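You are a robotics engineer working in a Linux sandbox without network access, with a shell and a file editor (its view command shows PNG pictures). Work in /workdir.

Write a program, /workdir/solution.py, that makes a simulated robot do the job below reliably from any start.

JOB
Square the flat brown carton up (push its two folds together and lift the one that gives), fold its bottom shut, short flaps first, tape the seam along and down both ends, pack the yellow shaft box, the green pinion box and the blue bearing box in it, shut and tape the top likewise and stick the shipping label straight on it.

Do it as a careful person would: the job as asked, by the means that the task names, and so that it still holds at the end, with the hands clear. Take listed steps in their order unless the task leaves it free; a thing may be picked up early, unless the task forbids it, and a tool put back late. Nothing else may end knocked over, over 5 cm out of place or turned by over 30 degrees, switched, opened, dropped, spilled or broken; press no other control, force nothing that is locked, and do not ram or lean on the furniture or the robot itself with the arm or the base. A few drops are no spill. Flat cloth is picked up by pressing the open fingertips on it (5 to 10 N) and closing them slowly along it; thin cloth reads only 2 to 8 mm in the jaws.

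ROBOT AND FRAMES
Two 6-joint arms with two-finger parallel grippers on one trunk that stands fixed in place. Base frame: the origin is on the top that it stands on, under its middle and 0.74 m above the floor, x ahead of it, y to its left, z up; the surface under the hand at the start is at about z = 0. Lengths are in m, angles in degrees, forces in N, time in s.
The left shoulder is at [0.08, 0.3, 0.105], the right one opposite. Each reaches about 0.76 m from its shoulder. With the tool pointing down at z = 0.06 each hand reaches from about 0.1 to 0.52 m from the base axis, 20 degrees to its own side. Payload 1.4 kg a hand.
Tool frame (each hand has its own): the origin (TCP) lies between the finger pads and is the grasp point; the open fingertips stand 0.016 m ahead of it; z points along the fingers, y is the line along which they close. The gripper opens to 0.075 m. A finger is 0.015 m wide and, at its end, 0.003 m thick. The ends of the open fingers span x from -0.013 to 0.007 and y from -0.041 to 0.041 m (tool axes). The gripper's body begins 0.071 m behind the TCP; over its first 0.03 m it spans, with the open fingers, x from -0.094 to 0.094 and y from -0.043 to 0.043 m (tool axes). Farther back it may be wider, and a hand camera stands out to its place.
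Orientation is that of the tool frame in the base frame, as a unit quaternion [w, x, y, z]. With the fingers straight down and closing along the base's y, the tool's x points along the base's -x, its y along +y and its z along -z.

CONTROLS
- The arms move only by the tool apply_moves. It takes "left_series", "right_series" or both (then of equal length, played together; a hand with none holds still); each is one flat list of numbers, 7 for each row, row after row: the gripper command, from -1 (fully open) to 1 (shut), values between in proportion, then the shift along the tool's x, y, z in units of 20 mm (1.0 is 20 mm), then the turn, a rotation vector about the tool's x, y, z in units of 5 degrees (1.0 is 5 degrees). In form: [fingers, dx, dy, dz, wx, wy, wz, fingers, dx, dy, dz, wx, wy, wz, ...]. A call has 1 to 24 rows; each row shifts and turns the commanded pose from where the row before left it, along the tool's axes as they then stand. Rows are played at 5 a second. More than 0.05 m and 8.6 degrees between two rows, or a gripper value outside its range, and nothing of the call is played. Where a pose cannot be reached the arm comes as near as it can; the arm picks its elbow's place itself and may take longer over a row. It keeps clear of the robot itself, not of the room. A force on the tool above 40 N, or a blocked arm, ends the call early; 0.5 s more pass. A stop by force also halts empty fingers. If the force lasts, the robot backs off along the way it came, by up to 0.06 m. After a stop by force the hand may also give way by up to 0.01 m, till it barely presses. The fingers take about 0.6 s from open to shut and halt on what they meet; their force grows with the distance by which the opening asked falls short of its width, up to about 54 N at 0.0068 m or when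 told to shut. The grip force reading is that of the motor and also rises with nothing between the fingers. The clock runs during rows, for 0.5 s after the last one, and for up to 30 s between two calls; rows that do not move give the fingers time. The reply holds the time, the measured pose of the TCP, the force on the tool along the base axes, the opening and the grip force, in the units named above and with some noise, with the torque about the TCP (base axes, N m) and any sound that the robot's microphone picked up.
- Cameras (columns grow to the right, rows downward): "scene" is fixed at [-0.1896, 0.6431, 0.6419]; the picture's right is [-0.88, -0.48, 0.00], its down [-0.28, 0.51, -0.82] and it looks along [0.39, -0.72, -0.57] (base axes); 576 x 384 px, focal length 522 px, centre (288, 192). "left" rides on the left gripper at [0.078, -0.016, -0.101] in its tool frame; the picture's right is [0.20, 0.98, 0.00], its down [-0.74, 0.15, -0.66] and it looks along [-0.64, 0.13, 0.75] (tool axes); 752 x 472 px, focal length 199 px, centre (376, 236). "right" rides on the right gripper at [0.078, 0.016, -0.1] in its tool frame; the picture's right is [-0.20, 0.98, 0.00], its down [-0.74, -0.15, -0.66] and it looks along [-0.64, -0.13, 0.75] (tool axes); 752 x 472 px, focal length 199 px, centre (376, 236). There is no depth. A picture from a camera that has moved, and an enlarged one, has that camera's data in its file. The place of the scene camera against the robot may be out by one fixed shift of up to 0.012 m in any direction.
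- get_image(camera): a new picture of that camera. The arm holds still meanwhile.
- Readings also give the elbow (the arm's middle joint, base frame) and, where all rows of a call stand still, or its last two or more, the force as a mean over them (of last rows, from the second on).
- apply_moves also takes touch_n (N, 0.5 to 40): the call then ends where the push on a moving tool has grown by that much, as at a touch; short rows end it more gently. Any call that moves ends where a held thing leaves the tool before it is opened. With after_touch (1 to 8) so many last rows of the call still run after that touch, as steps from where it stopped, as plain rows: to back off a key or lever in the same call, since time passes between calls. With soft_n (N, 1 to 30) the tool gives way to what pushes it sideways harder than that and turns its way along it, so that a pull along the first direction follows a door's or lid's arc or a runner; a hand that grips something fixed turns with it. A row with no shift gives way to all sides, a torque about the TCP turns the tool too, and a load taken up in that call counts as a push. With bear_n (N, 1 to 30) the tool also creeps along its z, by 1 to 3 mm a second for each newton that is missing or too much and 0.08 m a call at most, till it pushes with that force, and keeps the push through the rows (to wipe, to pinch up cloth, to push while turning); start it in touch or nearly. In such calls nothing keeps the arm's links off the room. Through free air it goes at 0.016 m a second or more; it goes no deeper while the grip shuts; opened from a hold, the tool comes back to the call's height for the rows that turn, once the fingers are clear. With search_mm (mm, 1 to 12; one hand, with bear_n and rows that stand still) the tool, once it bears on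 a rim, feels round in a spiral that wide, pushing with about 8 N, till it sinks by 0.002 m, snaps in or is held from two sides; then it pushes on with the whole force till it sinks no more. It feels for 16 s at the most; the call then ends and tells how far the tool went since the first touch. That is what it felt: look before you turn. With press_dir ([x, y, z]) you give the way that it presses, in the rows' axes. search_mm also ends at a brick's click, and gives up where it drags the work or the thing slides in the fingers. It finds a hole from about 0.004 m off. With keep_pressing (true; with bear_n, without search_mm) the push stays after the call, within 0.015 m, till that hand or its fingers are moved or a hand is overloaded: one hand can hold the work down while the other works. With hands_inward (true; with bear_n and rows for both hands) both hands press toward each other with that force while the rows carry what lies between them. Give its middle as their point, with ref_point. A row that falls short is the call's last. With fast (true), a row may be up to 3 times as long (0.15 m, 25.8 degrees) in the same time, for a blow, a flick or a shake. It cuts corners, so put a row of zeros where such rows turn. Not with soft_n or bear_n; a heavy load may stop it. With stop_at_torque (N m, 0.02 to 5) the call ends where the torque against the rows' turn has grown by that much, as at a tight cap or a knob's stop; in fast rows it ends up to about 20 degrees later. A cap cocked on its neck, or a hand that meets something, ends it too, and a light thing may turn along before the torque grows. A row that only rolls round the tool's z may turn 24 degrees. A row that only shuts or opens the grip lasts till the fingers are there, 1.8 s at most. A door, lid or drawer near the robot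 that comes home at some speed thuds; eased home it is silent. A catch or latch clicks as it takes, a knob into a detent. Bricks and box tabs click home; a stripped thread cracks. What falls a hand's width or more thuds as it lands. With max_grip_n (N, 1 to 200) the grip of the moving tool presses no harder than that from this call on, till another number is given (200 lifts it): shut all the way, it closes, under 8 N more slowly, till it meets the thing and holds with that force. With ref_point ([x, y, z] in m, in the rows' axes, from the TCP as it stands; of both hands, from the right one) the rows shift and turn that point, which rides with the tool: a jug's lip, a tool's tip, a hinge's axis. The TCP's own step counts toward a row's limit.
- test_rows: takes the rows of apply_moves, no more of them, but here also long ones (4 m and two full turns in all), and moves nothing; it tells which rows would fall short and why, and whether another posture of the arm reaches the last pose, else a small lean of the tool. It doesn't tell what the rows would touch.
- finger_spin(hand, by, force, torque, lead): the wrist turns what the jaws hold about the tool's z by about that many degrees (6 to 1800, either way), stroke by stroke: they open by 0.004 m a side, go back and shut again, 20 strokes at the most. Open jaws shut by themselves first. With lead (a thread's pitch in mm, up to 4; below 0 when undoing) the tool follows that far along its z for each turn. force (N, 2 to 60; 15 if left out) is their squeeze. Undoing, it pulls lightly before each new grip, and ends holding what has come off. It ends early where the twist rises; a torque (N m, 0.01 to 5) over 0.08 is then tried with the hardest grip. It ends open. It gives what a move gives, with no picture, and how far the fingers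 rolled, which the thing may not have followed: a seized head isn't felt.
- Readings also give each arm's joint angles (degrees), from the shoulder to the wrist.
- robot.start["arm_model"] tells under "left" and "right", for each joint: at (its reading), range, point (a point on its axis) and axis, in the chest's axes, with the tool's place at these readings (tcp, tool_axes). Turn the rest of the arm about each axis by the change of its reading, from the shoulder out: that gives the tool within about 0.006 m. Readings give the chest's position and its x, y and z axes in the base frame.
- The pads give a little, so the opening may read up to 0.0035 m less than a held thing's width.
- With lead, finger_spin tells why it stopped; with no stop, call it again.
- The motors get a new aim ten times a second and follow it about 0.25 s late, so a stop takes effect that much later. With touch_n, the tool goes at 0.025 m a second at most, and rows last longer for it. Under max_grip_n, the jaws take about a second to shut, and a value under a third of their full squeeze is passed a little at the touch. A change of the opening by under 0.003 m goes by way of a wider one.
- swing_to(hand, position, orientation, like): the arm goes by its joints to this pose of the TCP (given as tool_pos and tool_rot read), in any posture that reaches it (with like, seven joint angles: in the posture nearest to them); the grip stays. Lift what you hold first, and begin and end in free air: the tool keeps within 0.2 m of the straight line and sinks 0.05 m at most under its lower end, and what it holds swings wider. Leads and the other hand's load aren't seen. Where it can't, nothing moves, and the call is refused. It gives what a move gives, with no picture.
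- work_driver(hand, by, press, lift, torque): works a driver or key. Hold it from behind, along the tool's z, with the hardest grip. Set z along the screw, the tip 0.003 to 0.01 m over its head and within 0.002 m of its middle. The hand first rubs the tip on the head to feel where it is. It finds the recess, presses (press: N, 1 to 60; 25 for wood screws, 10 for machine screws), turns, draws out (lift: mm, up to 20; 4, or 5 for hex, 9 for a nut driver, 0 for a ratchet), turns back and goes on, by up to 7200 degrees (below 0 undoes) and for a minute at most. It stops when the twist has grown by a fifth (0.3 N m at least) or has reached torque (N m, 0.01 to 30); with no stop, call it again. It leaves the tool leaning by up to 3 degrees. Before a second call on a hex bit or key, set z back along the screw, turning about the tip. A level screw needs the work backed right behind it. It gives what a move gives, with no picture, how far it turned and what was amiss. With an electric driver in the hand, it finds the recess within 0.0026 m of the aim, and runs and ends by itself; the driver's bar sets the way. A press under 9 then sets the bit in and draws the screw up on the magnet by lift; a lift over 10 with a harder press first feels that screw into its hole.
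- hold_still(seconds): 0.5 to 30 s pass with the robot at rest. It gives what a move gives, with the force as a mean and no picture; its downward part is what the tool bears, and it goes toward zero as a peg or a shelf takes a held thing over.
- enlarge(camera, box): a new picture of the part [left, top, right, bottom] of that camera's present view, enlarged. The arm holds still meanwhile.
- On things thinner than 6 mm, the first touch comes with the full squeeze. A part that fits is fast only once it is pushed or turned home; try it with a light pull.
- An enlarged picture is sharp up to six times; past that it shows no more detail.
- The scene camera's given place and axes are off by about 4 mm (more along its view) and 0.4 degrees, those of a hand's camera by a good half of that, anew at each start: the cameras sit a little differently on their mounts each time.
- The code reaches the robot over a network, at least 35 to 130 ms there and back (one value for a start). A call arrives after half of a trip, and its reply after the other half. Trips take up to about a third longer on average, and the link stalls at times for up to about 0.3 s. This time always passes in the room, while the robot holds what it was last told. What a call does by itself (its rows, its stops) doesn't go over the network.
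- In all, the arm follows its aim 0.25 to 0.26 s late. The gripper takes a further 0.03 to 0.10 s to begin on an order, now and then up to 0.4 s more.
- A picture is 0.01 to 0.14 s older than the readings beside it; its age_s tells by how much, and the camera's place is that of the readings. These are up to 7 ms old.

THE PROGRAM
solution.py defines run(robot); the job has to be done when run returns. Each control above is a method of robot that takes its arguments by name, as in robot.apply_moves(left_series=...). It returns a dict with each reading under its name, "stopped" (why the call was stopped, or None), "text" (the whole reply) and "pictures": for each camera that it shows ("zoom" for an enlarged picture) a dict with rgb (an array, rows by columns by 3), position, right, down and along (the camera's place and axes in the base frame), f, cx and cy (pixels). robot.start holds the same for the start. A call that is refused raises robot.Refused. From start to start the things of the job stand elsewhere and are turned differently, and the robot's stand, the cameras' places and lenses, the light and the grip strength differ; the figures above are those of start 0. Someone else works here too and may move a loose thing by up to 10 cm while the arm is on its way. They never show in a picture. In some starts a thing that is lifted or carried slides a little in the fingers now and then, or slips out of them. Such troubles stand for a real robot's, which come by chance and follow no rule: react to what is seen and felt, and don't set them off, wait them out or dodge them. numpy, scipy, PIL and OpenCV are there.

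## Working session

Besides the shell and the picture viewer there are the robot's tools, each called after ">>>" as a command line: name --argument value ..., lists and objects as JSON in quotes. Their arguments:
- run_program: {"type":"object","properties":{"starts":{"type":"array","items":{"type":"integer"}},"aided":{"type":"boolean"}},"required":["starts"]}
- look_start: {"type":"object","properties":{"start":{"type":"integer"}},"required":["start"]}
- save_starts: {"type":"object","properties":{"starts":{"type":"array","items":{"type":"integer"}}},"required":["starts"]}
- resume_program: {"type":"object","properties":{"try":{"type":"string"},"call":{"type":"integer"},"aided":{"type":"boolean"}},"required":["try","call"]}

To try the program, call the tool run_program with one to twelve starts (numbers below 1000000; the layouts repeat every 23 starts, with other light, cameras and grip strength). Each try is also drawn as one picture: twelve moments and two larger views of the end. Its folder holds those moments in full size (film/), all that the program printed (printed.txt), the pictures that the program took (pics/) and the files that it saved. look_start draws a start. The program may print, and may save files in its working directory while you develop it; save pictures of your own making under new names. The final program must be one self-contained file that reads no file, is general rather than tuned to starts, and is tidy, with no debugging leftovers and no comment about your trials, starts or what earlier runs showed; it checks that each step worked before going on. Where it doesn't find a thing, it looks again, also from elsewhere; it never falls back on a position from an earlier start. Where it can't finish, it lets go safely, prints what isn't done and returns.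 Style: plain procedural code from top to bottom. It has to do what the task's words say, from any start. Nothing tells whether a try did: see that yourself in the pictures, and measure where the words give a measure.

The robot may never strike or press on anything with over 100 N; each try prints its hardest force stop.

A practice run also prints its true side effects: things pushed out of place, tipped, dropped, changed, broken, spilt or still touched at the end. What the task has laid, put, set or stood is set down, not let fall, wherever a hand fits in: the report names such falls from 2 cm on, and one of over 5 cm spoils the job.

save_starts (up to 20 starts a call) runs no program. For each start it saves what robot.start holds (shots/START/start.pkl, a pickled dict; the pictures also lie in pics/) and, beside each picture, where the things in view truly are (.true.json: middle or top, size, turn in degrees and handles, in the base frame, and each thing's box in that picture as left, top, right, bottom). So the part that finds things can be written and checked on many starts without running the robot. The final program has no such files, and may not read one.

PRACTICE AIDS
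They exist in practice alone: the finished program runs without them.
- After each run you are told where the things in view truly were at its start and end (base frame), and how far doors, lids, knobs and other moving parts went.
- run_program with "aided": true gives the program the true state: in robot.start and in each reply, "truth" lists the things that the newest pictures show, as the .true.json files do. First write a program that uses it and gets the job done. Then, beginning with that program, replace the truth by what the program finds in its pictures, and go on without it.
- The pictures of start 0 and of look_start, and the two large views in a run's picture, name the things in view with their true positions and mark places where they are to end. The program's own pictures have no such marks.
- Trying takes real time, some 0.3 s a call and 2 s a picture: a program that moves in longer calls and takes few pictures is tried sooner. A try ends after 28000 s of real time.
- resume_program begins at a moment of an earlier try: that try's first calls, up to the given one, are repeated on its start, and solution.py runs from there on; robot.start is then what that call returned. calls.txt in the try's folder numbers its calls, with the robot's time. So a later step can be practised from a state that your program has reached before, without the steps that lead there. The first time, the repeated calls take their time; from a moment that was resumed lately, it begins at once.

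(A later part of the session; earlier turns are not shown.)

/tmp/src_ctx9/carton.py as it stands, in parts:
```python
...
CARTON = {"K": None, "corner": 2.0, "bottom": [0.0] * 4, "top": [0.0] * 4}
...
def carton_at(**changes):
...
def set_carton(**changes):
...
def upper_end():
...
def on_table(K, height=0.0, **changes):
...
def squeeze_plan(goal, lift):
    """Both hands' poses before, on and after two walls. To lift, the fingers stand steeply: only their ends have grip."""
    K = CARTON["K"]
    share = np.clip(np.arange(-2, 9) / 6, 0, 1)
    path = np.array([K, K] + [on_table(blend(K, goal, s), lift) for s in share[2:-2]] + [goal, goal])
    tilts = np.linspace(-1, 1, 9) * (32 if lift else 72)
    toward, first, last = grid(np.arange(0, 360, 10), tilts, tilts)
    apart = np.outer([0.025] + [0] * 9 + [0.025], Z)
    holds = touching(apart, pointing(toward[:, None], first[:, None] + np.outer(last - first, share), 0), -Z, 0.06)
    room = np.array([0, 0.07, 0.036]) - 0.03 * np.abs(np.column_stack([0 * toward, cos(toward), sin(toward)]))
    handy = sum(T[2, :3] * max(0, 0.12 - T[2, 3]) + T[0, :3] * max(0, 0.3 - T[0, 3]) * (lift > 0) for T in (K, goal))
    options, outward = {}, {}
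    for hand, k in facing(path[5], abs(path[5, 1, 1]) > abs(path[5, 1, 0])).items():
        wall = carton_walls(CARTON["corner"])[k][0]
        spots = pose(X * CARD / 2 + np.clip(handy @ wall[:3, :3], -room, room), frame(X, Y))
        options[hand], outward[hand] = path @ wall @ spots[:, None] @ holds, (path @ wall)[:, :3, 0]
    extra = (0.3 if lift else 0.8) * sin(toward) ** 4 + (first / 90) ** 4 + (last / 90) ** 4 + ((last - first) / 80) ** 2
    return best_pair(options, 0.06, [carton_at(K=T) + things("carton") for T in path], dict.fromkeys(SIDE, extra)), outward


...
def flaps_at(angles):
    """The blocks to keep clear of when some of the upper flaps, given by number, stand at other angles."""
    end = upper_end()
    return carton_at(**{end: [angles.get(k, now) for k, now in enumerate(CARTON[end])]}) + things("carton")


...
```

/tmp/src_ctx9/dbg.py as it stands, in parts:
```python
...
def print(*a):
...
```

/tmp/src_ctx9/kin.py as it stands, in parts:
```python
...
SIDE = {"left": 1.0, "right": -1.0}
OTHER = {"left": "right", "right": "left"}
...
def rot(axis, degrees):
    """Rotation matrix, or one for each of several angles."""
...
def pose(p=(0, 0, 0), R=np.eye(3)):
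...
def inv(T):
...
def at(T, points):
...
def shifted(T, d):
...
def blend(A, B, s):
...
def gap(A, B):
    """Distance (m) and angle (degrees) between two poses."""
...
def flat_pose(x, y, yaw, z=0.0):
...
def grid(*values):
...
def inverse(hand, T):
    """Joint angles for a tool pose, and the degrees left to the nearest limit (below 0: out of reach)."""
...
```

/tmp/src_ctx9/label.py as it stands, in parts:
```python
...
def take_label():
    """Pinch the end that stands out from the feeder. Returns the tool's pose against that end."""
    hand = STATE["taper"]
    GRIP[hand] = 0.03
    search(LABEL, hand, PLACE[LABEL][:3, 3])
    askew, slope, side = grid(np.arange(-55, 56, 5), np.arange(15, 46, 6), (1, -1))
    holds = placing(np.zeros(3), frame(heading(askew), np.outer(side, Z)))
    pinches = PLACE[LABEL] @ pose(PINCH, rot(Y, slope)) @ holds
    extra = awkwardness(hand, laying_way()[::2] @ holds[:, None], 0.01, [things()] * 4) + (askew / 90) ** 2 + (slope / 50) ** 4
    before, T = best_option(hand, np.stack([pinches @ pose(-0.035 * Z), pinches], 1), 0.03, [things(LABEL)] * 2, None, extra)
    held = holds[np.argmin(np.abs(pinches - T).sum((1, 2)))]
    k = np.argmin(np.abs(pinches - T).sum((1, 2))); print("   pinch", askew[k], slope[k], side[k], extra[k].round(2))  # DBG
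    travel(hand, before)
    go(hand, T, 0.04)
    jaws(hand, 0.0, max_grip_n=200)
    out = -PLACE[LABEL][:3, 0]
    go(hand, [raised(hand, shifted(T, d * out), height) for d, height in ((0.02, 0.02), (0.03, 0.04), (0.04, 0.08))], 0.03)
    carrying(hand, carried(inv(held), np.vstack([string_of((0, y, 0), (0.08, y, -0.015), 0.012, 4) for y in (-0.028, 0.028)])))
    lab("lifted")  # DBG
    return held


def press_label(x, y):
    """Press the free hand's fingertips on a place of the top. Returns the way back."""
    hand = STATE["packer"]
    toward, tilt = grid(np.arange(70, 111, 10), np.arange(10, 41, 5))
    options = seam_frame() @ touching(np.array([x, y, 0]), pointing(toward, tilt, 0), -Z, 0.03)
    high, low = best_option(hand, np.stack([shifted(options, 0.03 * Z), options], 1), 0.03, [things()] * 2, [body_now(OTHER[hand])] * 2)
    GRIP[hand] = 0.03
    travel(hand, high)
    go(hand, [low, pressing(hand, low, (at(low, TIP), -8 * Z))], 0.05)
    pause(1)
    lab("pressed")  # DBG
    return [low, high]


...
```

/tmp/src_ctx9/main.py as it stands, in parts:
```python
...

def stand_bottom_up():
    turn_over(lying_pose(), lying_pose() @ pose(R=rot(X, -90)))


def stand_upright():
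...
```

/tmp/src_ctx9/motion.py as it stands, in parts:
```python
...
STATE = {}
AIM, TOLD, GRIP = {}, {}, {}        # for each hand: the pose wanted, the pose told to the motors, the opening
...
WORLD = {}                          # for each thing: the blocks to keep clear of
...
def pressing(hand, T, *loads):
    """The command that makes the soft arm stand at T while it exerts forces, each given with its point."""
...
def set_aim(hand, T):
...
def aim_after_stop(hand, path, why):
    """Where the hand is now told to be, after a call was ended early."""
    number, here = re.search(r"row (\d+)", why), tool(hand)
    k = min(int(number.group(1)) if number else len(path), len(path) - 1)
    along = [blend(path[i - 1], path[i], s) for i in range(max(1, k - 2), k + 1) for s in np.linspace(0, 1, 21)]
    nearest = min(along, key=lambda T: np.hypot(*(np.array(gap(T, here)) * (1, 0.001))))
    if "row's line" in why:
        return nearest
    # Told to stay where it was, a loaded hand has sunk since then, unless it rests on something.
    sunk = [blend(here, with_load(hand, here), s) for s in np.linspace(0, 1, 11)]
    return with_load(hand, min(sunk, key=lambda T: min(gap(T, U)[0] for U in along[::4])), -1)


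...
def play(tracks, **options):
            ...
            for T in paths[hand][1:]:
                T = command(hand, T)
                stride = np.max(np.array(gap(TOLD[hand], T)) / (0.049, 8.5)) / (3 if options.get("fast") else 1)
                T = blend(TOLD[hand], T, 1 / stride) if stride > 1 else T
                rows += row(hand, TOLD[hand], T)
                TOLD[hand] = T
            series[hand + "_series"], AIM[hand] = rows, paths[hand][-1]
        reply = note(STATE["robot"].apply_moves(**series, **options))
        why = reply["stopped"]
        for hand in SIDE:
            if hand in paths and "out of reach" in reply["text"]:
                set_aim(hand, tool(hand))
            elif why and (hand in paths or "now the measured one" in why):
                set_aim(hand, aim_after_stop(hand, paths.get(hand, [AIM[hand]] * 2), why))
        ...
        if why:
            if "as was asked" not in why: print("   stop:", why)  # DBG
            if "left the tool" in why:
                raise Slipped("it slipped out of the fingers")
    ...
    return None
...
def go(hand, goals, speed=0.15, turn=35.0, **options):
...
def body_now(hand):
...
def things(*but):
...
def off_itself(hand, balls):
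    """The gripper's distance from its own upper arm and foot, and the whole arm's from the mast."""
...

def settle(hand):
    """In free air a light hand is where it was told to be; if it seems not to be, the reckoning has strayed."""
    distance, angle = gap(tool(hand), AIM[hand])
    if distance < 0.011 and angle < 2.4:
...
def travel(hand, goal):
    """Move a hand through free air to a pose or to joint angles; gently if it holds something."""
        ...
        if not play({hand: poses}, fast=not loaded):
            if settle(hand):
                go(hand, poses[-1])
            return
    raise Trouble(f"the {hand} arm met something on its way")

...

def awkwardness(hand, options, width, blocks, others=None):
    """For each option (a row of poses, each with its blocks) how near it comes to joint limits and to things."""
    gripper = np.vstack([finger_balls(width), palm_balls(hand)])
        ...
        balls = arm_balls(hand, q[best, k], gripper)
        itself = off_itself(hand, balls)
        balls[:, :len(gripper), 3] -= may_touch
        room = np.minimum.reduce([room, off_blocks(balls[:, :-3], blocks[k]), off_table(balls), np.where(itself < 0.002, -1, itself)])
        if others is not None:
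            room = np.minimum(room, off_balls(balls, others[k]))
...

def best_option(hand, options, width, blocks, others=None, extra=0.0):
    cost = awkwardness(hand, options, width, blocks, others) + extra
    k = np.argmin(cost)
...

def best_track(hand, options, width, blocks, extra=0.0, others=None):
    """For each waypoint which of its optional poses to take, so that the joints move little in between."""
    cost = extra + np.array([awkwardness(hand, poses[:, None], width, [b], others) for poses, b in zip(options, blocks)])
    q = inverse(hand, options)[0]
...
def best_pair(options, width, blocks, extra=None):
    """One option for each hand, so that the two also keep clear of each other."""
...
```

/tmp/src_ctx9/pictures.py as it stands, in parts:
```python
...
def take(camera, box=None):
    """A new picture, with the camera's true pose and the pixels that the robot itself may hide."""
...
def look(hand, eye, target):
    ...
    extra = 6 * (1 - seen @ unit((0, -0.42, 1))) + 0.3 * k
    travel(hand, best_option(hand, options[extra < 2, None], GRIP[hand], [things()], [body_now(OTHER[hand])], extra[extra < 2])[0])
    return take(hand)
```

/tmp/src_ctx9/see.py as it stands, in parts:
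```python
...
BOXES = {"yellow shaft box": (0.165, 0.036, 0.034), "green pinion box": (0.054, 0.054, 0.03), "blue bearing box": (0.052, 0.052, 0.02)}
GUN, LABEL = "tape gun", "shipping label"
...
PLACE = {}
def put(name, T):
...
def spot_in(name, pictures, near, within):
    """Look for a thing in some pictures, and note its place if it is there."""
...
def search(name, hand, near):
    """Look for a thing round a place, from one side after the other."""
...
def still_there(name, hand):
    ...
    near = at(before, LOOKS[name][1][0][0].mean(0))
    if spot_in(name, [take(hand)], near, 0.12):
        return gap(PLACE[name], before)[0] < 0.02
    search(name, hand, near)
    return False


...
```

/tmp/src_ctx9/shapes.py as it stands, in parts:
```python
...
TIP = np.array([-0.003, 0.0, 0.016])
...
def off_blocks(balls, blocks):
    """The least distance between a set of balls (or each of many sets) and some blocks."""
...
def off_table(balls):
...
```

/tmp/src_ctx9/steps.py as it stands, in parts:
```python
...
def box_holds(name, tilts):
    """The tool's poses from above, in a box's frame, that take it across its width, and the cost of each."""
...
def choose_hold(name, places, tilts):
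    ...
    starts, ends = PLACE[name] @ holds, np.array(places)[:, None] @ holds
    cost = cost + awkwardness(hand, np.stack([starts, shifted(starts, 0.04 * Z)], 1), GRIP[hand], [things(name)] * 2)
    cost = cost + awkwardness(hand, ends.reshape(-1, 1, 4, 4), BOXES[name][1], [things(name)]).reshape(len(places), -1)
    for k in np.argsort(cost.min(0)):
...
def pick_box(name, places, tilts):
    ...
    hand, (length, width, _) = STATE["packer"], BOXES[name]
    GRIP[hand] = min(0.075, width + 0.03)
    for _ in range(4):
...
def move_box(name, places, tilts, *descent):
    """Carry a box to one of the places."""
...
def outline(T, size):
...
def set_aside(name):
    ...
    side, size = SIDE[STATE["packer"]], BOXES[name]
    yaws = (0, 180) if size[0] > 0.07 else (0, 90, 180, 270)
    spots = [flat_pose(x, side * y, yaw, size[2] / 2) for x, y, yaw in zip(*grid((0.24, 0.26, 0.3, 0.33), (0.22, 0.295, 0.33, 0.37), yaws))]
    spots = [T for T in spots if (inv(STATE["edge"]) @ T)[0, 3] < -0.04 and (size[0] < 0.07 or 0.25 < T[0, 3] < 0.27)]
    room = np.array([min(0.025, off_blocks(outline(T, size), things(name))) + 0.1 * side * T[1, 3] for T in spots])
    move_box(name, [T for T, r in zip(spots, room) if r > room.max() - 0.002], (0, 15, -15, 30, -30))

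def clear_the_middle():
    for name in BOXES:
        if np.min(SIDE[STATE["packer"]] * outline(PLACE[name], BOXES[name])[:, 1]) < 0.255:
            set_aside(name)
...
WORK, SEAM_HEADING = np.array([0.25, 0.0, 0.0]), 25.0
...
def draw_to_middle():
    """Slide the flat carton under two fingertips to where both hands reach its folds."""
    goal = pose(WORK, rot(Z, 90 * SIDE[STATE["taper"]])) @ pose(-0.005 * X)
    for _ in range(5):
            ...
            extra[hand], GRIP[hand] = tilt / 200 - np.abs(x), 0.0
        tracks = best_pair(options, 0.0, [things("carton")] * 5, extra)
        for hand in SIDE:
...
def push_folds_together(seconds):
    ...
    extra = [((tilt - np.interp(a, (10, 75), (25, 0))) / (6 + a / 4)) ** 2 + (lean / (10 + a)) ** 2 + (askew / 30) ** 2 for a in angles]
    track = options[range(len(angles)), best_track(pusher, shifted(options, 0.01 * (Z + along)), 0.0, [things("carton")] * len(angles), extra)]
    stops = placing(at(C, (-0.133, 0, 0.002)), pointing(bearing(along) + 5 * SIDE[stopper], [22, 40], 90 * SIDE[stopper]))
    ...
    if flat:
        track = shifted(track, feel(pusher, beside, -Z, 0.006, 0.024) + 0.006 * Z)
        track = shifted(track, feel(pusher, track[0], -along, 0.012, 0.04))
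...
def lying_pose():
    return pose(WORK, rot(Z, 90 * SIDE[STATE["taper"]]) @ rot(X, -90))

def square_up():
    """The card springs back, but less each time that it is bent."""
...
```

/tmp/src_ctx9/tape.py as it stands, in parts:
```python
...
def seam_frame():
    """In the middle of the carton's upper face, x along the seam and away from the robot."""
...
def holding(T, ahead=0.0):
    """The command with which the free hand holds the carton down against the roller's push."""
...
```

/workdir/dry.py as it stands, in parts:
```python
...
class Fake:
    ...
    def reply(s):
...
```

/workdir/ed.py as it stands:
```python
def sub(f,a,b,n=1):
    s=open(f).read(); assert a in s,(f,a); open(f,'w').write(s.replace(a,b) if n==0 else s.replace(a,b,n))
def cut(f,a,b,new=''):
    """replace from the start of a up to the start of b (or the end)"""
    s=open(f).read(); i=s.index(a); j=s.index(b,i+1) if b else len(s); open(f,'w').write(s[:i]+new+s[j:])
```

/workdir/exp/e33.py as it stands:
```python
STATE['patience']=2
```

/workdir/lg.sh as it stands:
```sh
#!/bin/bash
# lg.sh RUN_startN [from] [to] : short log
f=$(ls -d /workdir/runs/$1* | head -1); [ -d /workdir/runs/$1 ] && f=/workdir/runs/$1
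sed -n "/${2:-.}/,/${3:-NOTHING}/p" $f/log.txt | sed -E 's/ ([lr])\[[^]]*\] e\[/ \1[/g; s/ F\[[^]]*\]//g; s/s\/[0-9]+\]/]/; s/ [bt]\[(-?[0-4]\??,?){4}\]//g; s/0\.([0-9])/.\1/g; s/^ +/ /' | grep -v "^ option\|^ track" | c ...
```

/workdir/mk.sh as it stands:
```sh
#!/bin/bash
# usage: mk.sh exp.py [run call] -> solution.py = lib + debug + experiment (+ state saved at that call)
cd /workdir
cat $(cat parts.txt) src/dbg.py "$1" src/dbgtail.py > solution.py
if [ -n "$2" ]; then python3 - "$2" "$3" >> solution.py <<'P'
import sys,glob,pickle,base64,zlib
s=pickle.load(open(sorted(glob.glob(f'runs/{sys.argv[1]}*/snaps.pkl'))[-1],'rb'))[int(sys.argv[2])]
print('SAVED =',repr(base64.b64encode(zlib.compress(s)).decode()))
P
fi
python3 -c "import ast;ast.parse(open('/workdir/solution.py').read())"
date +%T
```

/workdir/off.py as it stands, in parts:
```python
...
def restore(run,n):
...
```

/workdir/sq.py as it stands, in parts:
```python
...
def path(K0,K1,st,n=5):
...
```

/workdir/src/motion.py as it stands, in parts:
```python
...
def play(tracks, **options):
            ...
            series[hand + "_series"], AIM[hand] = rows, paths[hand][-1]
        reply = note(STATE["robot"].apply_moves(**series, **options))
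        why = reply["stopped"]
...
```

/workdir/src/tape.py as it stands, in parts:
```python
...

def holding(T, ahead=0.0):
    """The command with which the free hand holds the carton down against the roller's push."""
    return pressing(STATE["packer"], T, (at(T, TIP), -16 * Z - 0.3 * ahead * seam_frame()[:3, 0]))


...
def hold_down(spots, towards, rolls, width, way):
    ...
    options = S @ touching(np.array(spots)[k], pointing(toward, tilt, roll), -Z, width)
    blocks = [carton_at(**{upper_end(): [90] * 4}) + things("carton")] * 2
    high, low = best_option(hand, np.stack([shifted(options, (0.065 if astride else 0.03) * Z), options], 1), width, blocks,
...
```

```bash
cd /workdir && cat > /tmp/ed1.py <<'E'
exec(open('/workdir/ed.py').read())
m='src/motion.py'
sub(m,'''def awkwardness(hand, options, width, blocks, others=None):
    """For each option (a row of poses, each with its blocks) how near it comes to joint limits and to things."""''',
'''def awkwardness(hand, options, width, blocks=None, others=None, but=("carton",)):
    """For each option (a row of poses) how near it comes to joint limits and to things.

    For each pose there may be blocks that only the fingers are to touch, and the other arm's balls."""''')
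sub(m,'''        itself = off_itself(hand, balls)
        balls[:, :len(gripper), 3] -= may_touch
        room = np.minimum.reduce([room, off_blocks(balls[:, :-3], blocks[k]), off_table(balls), np.where(itself < 0.002, -1, itself)])
''','''        room = np.minimum.reduce([room, off_blocks(balls[:, :-3], things(*but)), np.where(off_itself(hand, balls) < 0.002, -1, off_itself(hand, balls))])
        balls[:, :len(gripper), 3] -= may_touch
        room = np.minimum.reduce([room, off_blocks(balls[:, :-3], blocks[k] if blocks else []), off_table(balls)])
''')
sub(m,'''        room = np.minimum.reduce([room, off_blocks(balls[:, :-3], things(*but)), np.where(off_itself(hand, balls) < 0.002, -1, off_itself(hand, balls))])
''','''        clear = np.minimum(off_itself(hand, balls), off_blocks(balls[:, :-3], things(*but)))
        room = np.minimum(room, np.where(clear < 0.002, -1, clear))
''')
sub(m,'''def best_option(hand, options, width, blocks, others=None, extra=0.0):
    cost = awkwardness(hand, options, width, blocks, others) + extra''','''def best_option(hand, options, width, blocks=None, others=None, extra=0.0, but=("carton",)):
    cost = awkwardness(hand, options, width, blocks, others, but) + extra''')
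sub(m,'''def best_track(hand, options, width, blocks, extra=0.0, others=None):''','''def best_track(hand, options, width, extra):''')
sub(m,'''np.array([awkwardness(hand, poses[:, None], width, [b], others) for poses, b in zip(options, blocks)])''','''np.array([awkwardness(hand, poses[:, None], width) for poses in options])''')
sub(m,'''    settle(hand)
    for _ in range(3):
        corners''','''    strayed = False
    for _ in range(3):
        strayed = settle(hand) or strayed
        corners''')
sub(m,'''            if settle(hand):
                go(hand, poses[-1])
            return
''','''            if strayed and settle(hand):
                go(hand, poses[-1])
            return
        strayed = True
''')
# out of reach
sub(m,'''    along = [blend(path[i - 1], path[i], s) for i in range(max(1, k - 2), k + 1) for s in np.linspace(0, 1, 21)]
''','''    along = [blend(path[i - 1], path[i], s) for i in range(max(1, k - 2), k + 1) for s in np.linspace(0, 1, 21)]
    if "out of reach" in why:
        return here if min(gap(T, here)[0] for T in along[-21:]) < 0.015 else along[-11]
''')
cut(m,'''        why = reply["stopped"]
''','''        if why:
            if "as was''','''        why = reply["stopped"] or "".join(re.findall(r"out of reach.*", reply["text"])[:1])
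        for hand in SIDE:
            if why and (hand in paths or "now the measured one" in why):
                set_aim(hand, aim_after_stop(hand, paths.get(hand, [AIM[hand]] * 2), why))
''')
sub('src/carton.py','[carton_at(K=T) + things("carton") for T in path]','[carton_at(K=T) for T in path]')
sub('src/carton.py','''for k, now in enumerate(CARTON[end])]}) + things("carton")''','''for k, now in enumerate(CARTON[end])]})''')
sub('src/carton.py','"""The blocks to keep clear of when some','"""The carton\'s blocks when some')
sub('src/label.py','0.01, [things()] * 4)','0.01, [carton_at()] * 4)')
sub('src/label.py','0.03, [things(LABEL)] * 2, None, extra)','0.03, extra=extra, but=[LABEL])')
sub('src/label.py','0.03, [things()] * 2, [body','0.03, [carton_at()] * 2, [body')
sub('src/pictures.py','GRIP[hand], [things()], [body_now(OTHER[hand])], extra[extra < 2])[0])','GRIP[hand], None, [body_now(OTHER[hand])], extra[extra < 2], ())[0])')
s='src/steps.py'
sub(s,'GRIP[hand], [things(name)] * 2)','GRIP[hand], [carton_at()] * 2, but=("carton", name))')
sub(s,'BOXES[name][1], [things(name)])','BOXES[name][1], [carton_at()], but=("carton", name))')
sub(s,'best_pair(options, 0.0, [things("carton")] * 5, extra)','best_pair(options, 0.0, None, extra)')
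sub(s,'0.0, [things("carton")] * len(angles), extra)]','0.0, extra)]')
sub('src/tape.py','[carton_at(**{upper_end(): [90] * 4}) + things("carton")] * 2','[carton_at(**{upper_end(): [90] * 4})] * 2')
sub('src/tape.py','''def holding(T, ahead=0.0):
    """The command with which the free hand holds the carton down against the roller's push."""
    return pressing(STATE["packer"], T, (at(T, TIP), -16 * Z - 0.3 * ahead * seam_frame()[:3, 0]))
''','''def holding(T, ahead=1.0):
    """The command with which the free hand holds the carton down against the roller's push.

    An arm that is told to be much more than 0.1 m from where it is counts as blocked."""
    told = pressing(STATE["packer"], T, (at(T, TIP), -(16 if abs(ahead) >= 1 else 12) * Z - 0.3 * ahead * seam_frame()[:3, 0]))
    return blend(T, told, min(1, 0.102 / gap(T, told)[0]))
''')
sub('src/see.py','''    if spot_in(name, [take(hand)], near, 0.12):
        return gap(PLACE[name], before)[0] < 0.02
    search(name, hand, near)
    return False
''','''    if not spot_in(name, [take(hand)], near, 0.12):
        here = AIM[hand]
        search(name, hand, near)
        travel(hand, here)
    return gap(PLACE[name], before)[0] < 0.02
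''')
E
python3 /tmp/ed1.py && cat > /tmp/t7.py <<'E'
exec(open('/workdir/off.py').read())
for run,n in (('067_start9',239),('067_start9',273),('067_start15',168)):
    restore(run,n); print(run,n,CARTON['K'][:3,3])
    tr_,o=squeeze_plan(on_table(lying_pose() @ pose(R=rot(X, -90))),0.015)
    for h in SIDE: print(h,inverse(h,tr_[h][[1,5,-2]])[0].round().astype(int).tolist())
E
python3 /tmp/t7.py
```

```text
067_start9 239 [ 0.2509 -0.009   0.0889]
   pair 1204 1933 cost 0.74 28.54 room 0.248Traceback (most recent call last):
  File "/tmp/t7.py", line 4, in <module>
    tr_,o=squeeze_plan(on_table(lying_pose() @ pose(R=rot(X, -90))),0.015)
          ~~~~~~~~~~~~^^^^^^^^^^^^^^^^^^^^^^^^^^^^^^^^^^^^^^^^^^^^^^^^^^^^
  File "<string>", line 52, in squeeze_plan
  File "<string>", line 418, in best_pair
NoRoom: the hands have no room
```

```bash
cd /workdir && cat > /tmp/t8.py <<'E'
exec(open('/workdir/off.py').read())
restore('067_start11',330); print(CARTON['K'][:3,3],CARTON['top'],CARTON['bottom'])
for n in list(BOXES)+['behind']: WORLD.pop(n,None)
set_carton(K=on_table(pose(WORK,rot(Z,25)),bottom=[90]*4,top=[0]*4),bottom=[90]*4,top=[0]*4)
xs=np.arange(-0.06,0.37,0.03)
for name,tilt in (('blue bearing box',13),('green pinion box',34)):
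  print(name); print('     ',' '.join(f'{x:5.2f}' for x in xs))
  holds,c=box_holds(name,[tilt])
  for y in np.arange(-0.1,-0.45,-0.03):
    row=[]
    for x in xs:
        P=np.array([flat_pose(x,y,a,BOXES[name][2]/2) for a in (0,30,60)]); st=(P[:,None]@holds).reshape(-1,4,4)
        row.append(awkwardness('right',np.stack([st,shifted(st,0.04*Z)],1),0.075,None,None,()).min())
    print(f'{y:5.2f}',' '.join(f'{v:5.1f}' if v<6 else '    -' for v in row))
E
python3 /tmp/t8.py
```

```text
[ 0.2506 -0.0016  0.137 ] [0.0, 0.0, 0.0, 0.0] [90, 90, 90, 90]
blue bearing box
      -0.06 -0.03  0.00  0.03  0.06  0.09  0.12  0.15  0.18  0.21  0.24  0.27  0.30  0.33  0.36
-0.10     -     -     -     -     -     -     -     -     -     -     -     -     -     -     -
-0.13   0.3     -     -   0.3   0.3   0.3     -     -     -     -     -     -     -     -   0.4
-0.16   0.1   0.1   0.3   0.6     -     -     -     -     -     -     -   0.8   0.3   0.1   0.0
-0.19   0.1   0.2   0.7     -     -     -     -     -     -   0.2   0.2   0.1   0.0   0.0   0.0
-0.22   0.1   0.7     -     -     -     -     -     -   0.2   0.1   0.1   0.1   0.0   0.0   0.0
-0.25   0.3   0.9     -     -     -     -     -     -     -   0.1   0.1   0.1   0.0   0.0   0.0
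-0.28   1.2     -     -     -     -     -     -     -     -   0.1   0.1   0.1   0.0   0.0   0.0
-0.31     -     -     -     -     -     -     -     -     -   0.3   0.1   0.1   0.0   0.0   0.0
-0.34     -     -     -     -     -     -     -     -   0.8   0.1   0.1   0.1   0.0   0.0   0.0
-0.37     -   1.0     -     -     -     -     -     -   0.5   0.1   0.1   0.1   0.0   0.0   0.0
-0.40   0.6   0.3     -     -     -     -     -   0.6   0.2   0.1   0.1   0.0   0.0   0.0   0.0
-0.43   0.3   0.1   0.2   0.6     -     -     -   0.2   0.1   0.1   0.1   0.0   0.0   0.0   0.0
green pinion box
      -0.06 -0.03  0.00  0.03  0.06  0.09  0.12  0.15  0.18  0.21  0.24  0.27  0.30  0.33  0.36
-0.10   0.5   0.5     -     -     -   0.3     -     -     -     -     -     -     -     -   0.7
-0.13   0.1   0.3   0.5   0.8   0.9   0.8   0.9     -     -     -     -     -   0.6   0.3   0.2
-0.16   0.1   0.2     -     -     -     -     -     -   0.5   0.7   0.5   0.3   0.1   0.0   0.0
-0.19   0.2   0.4     -     -     -     -     -     -   0.4   0.2   0.1   0.1   0.0   0.0   0.0
-0.22   0.3     -     -     -     -     -     -     -   1.1   0.2   0.1   0.1   0.1   0.1   0.0
-0.25   0.9     -     -     -     -     -     -     -     -   0.4   0.1   0.1   0.1   0.1   0.0
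-0.28     -     -     -     -     -     -     -     -     -   0.7   0.2   0.1   0.1   0.0   0.0
-0.31     -     -     -     -     -     -     -     -     -   0.9   0.1   0.1   0.1   0.0   0.0
-0.34     -     -     -     -     -     -     -     -     -   0.5   0.1   0.1   0.1   0.1   0.0
-0.37   0.6     -     -     -     -     -     -     -     -   0.2   0.1   0.1   0.1   0.1   0.0
-0.40   0.2   1.0     -     -     -     -     -     -   0.5   0.1   0.1   0.1   0.1   0.0   0.0
-0.43   0.2   0.4   0.7     -     -     -     -     -   0.2   0.1   0.1   0.1   0.0   0.0   0.0
```

```bash
cd /workdir && cat > /tmp/t7.py <<'E'
exec(open('/workdir/off.py').read())
import io,contextlib
def trial():
    f=io.StringIO()
    with contextlib.redirect_stdout(f):
        try: squeeze_plan(on_table(lying_pose() @ pose(R=rot(X, -90))),0.015)
        except NoRoom: pass
    return ' '.join(f.getvalue().split()[4:6])
for run,n in (('067_start9',239),('067_start15',168)):
  for arr in ('old','new','none'):
    out=[]
    for dy in (-0.012,0,0.03,0.06):
        restore(run,n); set_carton(K=on_table(shifted(lying_pose(),dy*Y)))
        if arr=='new':
            for nm,p in zip(BOXES,((0.255,-0.38),(0.29,-0.31),(0.215,-0.31))): put(nm,flat_pose(*p,0,BOXES[nm][2]/2))
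        if arr=='none':
            for nm in BOXES: del WORLD[nm]
        out.append(trial())
    print(run,arr,out)
E
python3 /tmp/t7.py; grep -h -B4 "stand it bottom up$" runs/06[247]_*/log.txt >/dev/null; for d in runs/06[247]_*; do echo $d $(sed -n '/: square the carton up/,/: stand it bottom up/p' $d/log.txt | grep "pair\|settle" | sed 's/ room.*//; s/pair [0-9]* [0-9]* cost//' | tr '\n' ';'); done
```

```text
067_start9 old ['0.64 28.63', '0.76 28.53', '0.85 28.38', '1.08 1.51']
067_start9 new ['0.64 28.63', '0.76 1.64', '0.85 0.63', '1.08 0.69']
067_start9 none ['0.64 0.88', '0.76 0.83', '0.85 0.63', '1.08 0.69']
067_start15 old ['0.70 28.49', '0.81 28.44', '0.81 28.35', '0.96 28.33']
067_start15 new ['0.70 28.49', '0.81 1.27', '0.81 0.54', '0.96 0.66']
067_start15 none ['0.70 0.62', '0.81 0.58', '0.81 0.54', '0.96 0.66']
runs/062_start13 0.78 1.05;
runs/062_start17 0.74 1.93;
runs/062_start4 0.60 1.66;
runs/062_start8 0.61 1.75;
runs/064_start1 0.62 1.34;
runs/064_start17 0.54 1.72; settle right 0.016 4.3; settle right 0.014 4.9;
runs/064_start3 0.73 1.78;
runs/064_start5 0.80 2.44; settle right 0.017 4.9; settle right 0.013 4.7;
runs/064_start6 0.66 1.90;
runs/064_start8 0.58 1.49;
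runs/067_start10 0.65 0.99;
runs/067_start11 0.64 1.88; settle right 0.016 3.8; settle right 0.010 3.6;
runs/067_start14 0.69 1.84; settle right 0.027 3.8; settle right 0.023 3.6; 0.55 2.83; 0.50 0.23;
runs/067_start15 0.74 0.91; 0.81 1.47; settle right 0.031 7.8; settle right 0.024 8.1; 0.80 1.19; 0.75 1.58; settle right 0.019 4.9; settle right 0.015 4.9;
runs/067_start7 0.57 1.50; settle right 0.012 1.8; settle right 0.012 2.0;
runs/067_start9 0.74 1.84; settle right 0.019 6.2; settle right 0.020 7.2; 0.77 1.11; 0.67 1.51; settle right 0.049 13.2; settle right 0.014 4.9; 1.29 0.68; 2.00 0.64; settle left 0.007 3.3; settle left 0.007 3.5;
```

```bash
cd /workdir && W=110 ./lg.sh 067_start9 "set the small" "square the carton up" | grep "touch\|in:\|up:" | awk '/up:/{n++; if(n>3) next} /in:/{n=0} {print}' | tail -19; for d in runs/06[247]_*; do echo $d $(sed -n '/: set the small/,/: square the carton up/p' $d/log.txt | grep -B2 -A0 " in:\| rest:" | grep "touch\|rest:" | sed 's/.*rest.* c\([0-9]*\) .*/=>\1/; s/touch//; s/True/T/; s/False/F/; s/0\.0//g' | tr '\n' ' '); done
```

```text
 touch [.0113 .0111] True
[208] in: l[3 0 2] 2d r[-9 1 4] 1d | K[.252 .071 .007] yaw90 up-y~0 c2
[209] up: l[6 14 -3] 4d | K[.252 .07 .007] yaw90 up-y~0 c2
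[210] up: l[0 2 2] 1d | K[.252 .071 .007] yaw90 up-y~0 c2
[211] up: l[1 1 2] 2d | K[.252 .071 .007] yaw90 up-y~0 c2
 touch [.0002 .0001] True
 touch [.0049 .0049] True
 touch [.0119 .0124] True
[261] in: l[4 0 3] 2d r[-10 1 4] 1d | K[.253 .064 .007] yaw89 up-y~0 c2
[262] up: l[8 14 -2] 4d | K[.254 .063 .007] yaw89 up-y~0 c2
[263] up: l[1 0 3] 2d | K[.254 .064 .007] yaw89 up-y~0 c2
[264] up: l[0 1 4] 2d | K[.254 .064 .007] yaw89 up-y~0 c2
 touch [.0001 .0002] True
 touch [.0049 .005 ] True
 touch [.0105 .0127 .0103] True
[316] in: l[5 2 -2] 2d r[-10 0 4] 1d | K[.254 .056 .007] yaw88 up-y~0 c2
[317] up: l[7 12 -6] 4d | K[.254 .055 .007] yaw88 up-y~0 c2
[318] up: l[7 18 -11] 5d | K[.254 .055 .01 ] yaw88 up-y~1 c2
[319] up: l[12 26 -14] 8d | K[.255 .054 .018] yaw88 up-y~3 c2
runs/062_start13 [048 048] T [145 169 169] T =>92
runs/062_start17 [045 047] T [138 122] T =>92
runs/062_start4 [064 058] T [13 13] T =>92
runs/062_start8 [051 047] T [126 113] T =>92
runs/064_start1 [05 053] T [158 159] T =>92
runs/064_start17 [045 042] T [148 157] T =>2 [049 044] T [156 153] T =>2 [048 044] T [15 158] T =>2 [039 04 ] T [119 121] T =>2 [042 041] T [12 105] T =>92
runs/064_start3 [044 047] T [128 132] T =>92
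runs/064_start5 [054 056] T [124 142] T =>92
runs/064_start6 [044 045] T [144 142] T =>92
runs/064_start8 [048 048] T [131 147] T =>92
runs/067_start10 [056 051] T [153 149] T =>92
runs/067_start11 [048 047] T [137 159 16 ] T =>92
runs/067_start14 [05 052] T [143 141] T =>92
runs/067_start15 [037 04 ] T [124 118] T =>92
runs/067_start7 [045 049] T [117 141 121] T =>92
runs/067_start9 [044 049] T [113 111] T =>2 [049 049] T [119 124] T =>2 [049 05 ] T [105 127 103] T =>92
```

```bash
cd /workdir && awk '$2>186 && $2<213' runs/067_start9/calls.txt | tr '\n' ';' | sed 's/apply_moves/m/g'; echo; W=110 ./lg.sh 064_start17 "set the small" "square the carton up" | grep "in:\|up:" | awk '/up:/{n++; if(n>4) next} /in:/{n=0} {print}' | cut -c1-60; for s in 10 11 14 15 7; do echo; W=110 ./lg.sh 067_start$s "set the small" "square the carton up" | grep "in:\|up:" | head -6 | sed 's/\[[0-9]*\] //; s/ r\[.*|/|/; s/K.* c/c/' | tr '\n' ' '; done
```

```text
136 187.0 s m;137 187.8 s m;138 188.9 s hold_still;139 188.9 s get_image;140 189.0 s get_image;141 190.7 s get_image;142 193.8 s m;143 196.4 s m;144 196.5 s get_image;145 197.3 s m;146 198.9 s m;147 199.9 s m;148 200.7 s m;149 201.7 s m;150 203.5 s m;151 204.5 s m;152 205.3 s m;153 207.2 s m;154 208.3 s m;155 209.3 s m;156 210.2 s m;157 211.2 s m;158 212.5 s m;
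[174] in: l[1 0 3] 0d r[-3 -3 4] 1d | K[.251 .084 .007] yaw8
[175] up: l[7 16 -3] 5d | K[.251 .083 .007] yaw88 up-y~0 c2
[176] up: l[-2 2 2] 0d | K[.251 .084 .007] yaw88 up-y~0 c2
[177] up: l[-2 0 2] 0d | K[.251 .084 .007] yaw88 up-y~0 c2
[178] up: l[-1 -1 3] 1d | K[.251 .084 .007] yaw88 up-y~0 c2
[226] in: l[-1 0 3] 1d r[-5 -4 4] 1d | K[.251 .072 .007] yaw
[227] up: l[4 14 -2] 5d | K[.251 .071 .007] yaw87 up-y~0 c2
[228] up: l[-3 1 1] 1d | K[.251 .071 .007] yaw87 up-y~0 c2
[229] up: l[-3 -1 2] 0d | K[.251 .072 .007] yaw87 up-y~0 c2
[230] up: l[-3 -2 2] 1d | K[.251 .072 .007] yaw87 up-y~0 c2
[278] in: l[1 0 3] 1d r[-5 -3 3] 1d | K[.252 .06 .007] yaw86
[278] up: l[6 15 -3] 5d | K[.252 .06 .007] yaw86 up-y~0 c2
[279] up: l[-1 2 0] 1d | K[.252 .06 .007] yaw86 up-y~0 c2
[280] up: l[-2 0 2] 1d | K[.252 .06 .007] yaw86 up-y~0 c2
[282] up: l[-2 -1 3] 1d | K[.252 .06 .007] yaw86 up-y~0 c2
[353] in: l[-1 0 3] 1d r[-5 -1 4] 0d | K[.252 .072 .007] yaw
[354] up: l[2 14 -4] 5d | K[.252 .071 .007] yaw93 up-y~0 c2
[355] up: l[-3 1 1] 1d | K[.252 .072 .007] yaw93 up-y~0 c2
[356] up: l[-4 -1 2] 1d | K[.252 .072 .007] yaw93 up-y~0 c2
[358] up: l[-4 0 3] 1d | K[.252 .072 .007] yaw93 up-y~0 c2
[405] in: l[-3 1 -2] 1d r[-7 -1 4] 1d | K[.253 .063 .007] ya
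[406] up: l[1 12 -7] 3d | K[.253 .062 .007] yaw92 up-y~0 c2
[407] up: l[1 19 -11] 5d | K[.253 .062 .01 ] yaw92 up-y~1 c2
[408] up: l[5 27 -15] 8d | K[.254 .061 .017] yaw92 up-y~3 c2
[410] up: l[3 30 -13] 8d | K[.255 .058 .031] yaw92 up-y~3 c1

in: l[-1 1 1] 1d| c2 up: l[4 15 -5] 5d | c2 up: l[5 21 -9] 6d | c2 up: l[7 30 -13] 9d | c3 up: l[5 31 -11] 9d | c15 up: l[7 27 -3] 8d | c33 
in: l[1 0 3] 1d| c2 up: l[6 15 -3] 4d | c2 up: l[7 22 -8] 6d | c2 up: l[11 31 -11] 8d | c2 up: l[11 34 -10] 9d | c6 up: l[11 28 -1] 7d | c33 
in: l[-2 0 1] 1d| c2 up: l[4 15 -4] 4d | c2 up: l[6 22 -9] 6d | c2 up: l[9 30 -12] 8d | c2 up: l[8 32 -10] 8d | c11 up: l[9 25 -1] 7d | c34 
in: l[-1 1 -2] 1d| c2 up: l[5 14 -8] 5d | c2 up: l[5 20 -13] 6d | c2 up: l[8 30 -16] 9d | c2 up: l[9 33 -14] 10d | c2 up: l[12 42 -11] 12d | c2 
in: l[-1 2 -1] 1d| c2 up: l[1 13 -6] 3d | c2 up: l[2 19 -11] 5d | c2 up: l[5 27 -14] 8d | c3 up: l[3 30 -13] 8d | c8 up: l[1 24 -7] 6d | c33 
```

```bash
cd /workdir && cat > /tmp/ed2.py <<'E'
exec(open('/workdir/ed.py').read())
m='src/motion.py'
sub(m,'''        clear = np.minimum(off_itself(hand, balls), off_blocks(balls[:, :-3], things(*but)))
        room = np.minimum(room, np.where(clear < 0.002, -1, clear))
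''','''        itself = off_itself(hand, balls)
        room = np.minimum.reduce([room, np.where(itself < 0.002, -1, itself), off_blocks(balls[:, :-3], things(*but)) - 0.002])
''')
s='src/steps.py'
sub(s,'GRIP[hand] = min(0.075, width + 0.03)','GRIP[hand] = min(0.075, width + 0.024)')
cut(s,'''    spots = [flat_pose(x, side * y, yaw, size[2] / 2)''','''    move_box(name, [T for T, r''','''    xs, yaws = ((0.255,), (0, 180)) if size[0] > 0.07 else ((0.215, 0.287, 0.36), (0, 90, 180, 270))
    spots = [flat_pose(x, side * y, yaw, size[2] / 2) for x, y, yaw in zip(*grid(xs, (0.23, 0.308, 0.345, 0.38), yaws))]
    spots = [T for T in spots if (inv(STATE["edge"]) @ T)[0, 3] < -0.022]
    room = np.array([min(0.014, off_blocks(outline(T, size), things(name))) + 0.1 * side * T[1, 3] for T in spots])
''')
sub(s,'''    yaws = (0, 180) if size[0] > 0.07 else (0, 90, 180, 270)
    xs,''','''    xs,''')
sub(s,'[:, 1]) < 0.255:','[:, 1]) < 0.27:')
sub(s,'-Z, 0.006, 0.024) + 0.006 * Z)','-Z, 0.006, 0.024) + 0.0045 * Z)')
sub(s,'''    goal = pose(WORK, rot(Z, 90 * SIDE[STATE["taper"]])) @ pose(-0.005 * X)''','''    goal = pose(WORK, rot(Z, 90 * SIDE[STATE["taper"]])) @ pose(0.035 * X)''')
sub(s,'''    return pose(WORK, rot(Z, 90 * SIDE[STATE["taper"]]) @ rot(X, -90))''','''    return pose(WORK, rot(Z, 90 * SIDE[STATE["taper"]])) @ pose(0.03 * X, rot(X, -90))''')
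sub('src/main.py','lying_pose() @ pose(R=rot(X, -90))','lying_pose() @ pose(-0.03 * X, rot(X, -90))')
E
python3 /tmp/ed2.py && ./mk.sh exp/e33.py && for s in 4 7 9 11 8 16; do python3 dry.py $s -q -n > /tmp/d$s.txt 2>&1 & if [ $((s%2)) = 1 ]; then wait; fi; done; wait; tail -n 12 /tmp/d{4,7,9,11,8,16}.txt
```

```text
07:01:29
==> /tmp/d4.txt <==
   pair 2173 1327 cost 3.45 0.36 room 0.024
4 clock 713 calls 339 cpu 16

==> /tmp/d7.txt <==
   pair 2173 1327 cost 3.45 0.36 room 0.024
7 clock 677 calls 323 cpu 14

==> /tmp/d9.txt <==
   pair 1957 1327 cost 3.54 0.33 room 0.036
9 clock 750 calls 357 cpu 19

==> /tmp/d11.txt <==
   pair 2222 1327 cost 3.51 0.33 room 0.027
11 clock 690 calls 333 cpu 14

==> /tmp/d8.txt <==
   pair 1957 1327 cost 3.55 0.36 room 0.036
8 clock 715 calls 342 cpu 15

==> /tmp/d16.txt <==
   pair 2222 1327 cost 3.51 0.33 room 0.027
16 clock 676 calls 323 cpu 15
```

```bash
cd /workdir && python3 - <<'E'
exec(open('/workdir/ed.py').read())
sub('src/main.py','''def stand_bottom_up():
''','''def stand_bottom_up():
    if abs(CARTON["K"][2, 1]) > 0.9:
        square_up()
''')
E
./mk.sh exp/e33.py
```

```text
07:02:47
```

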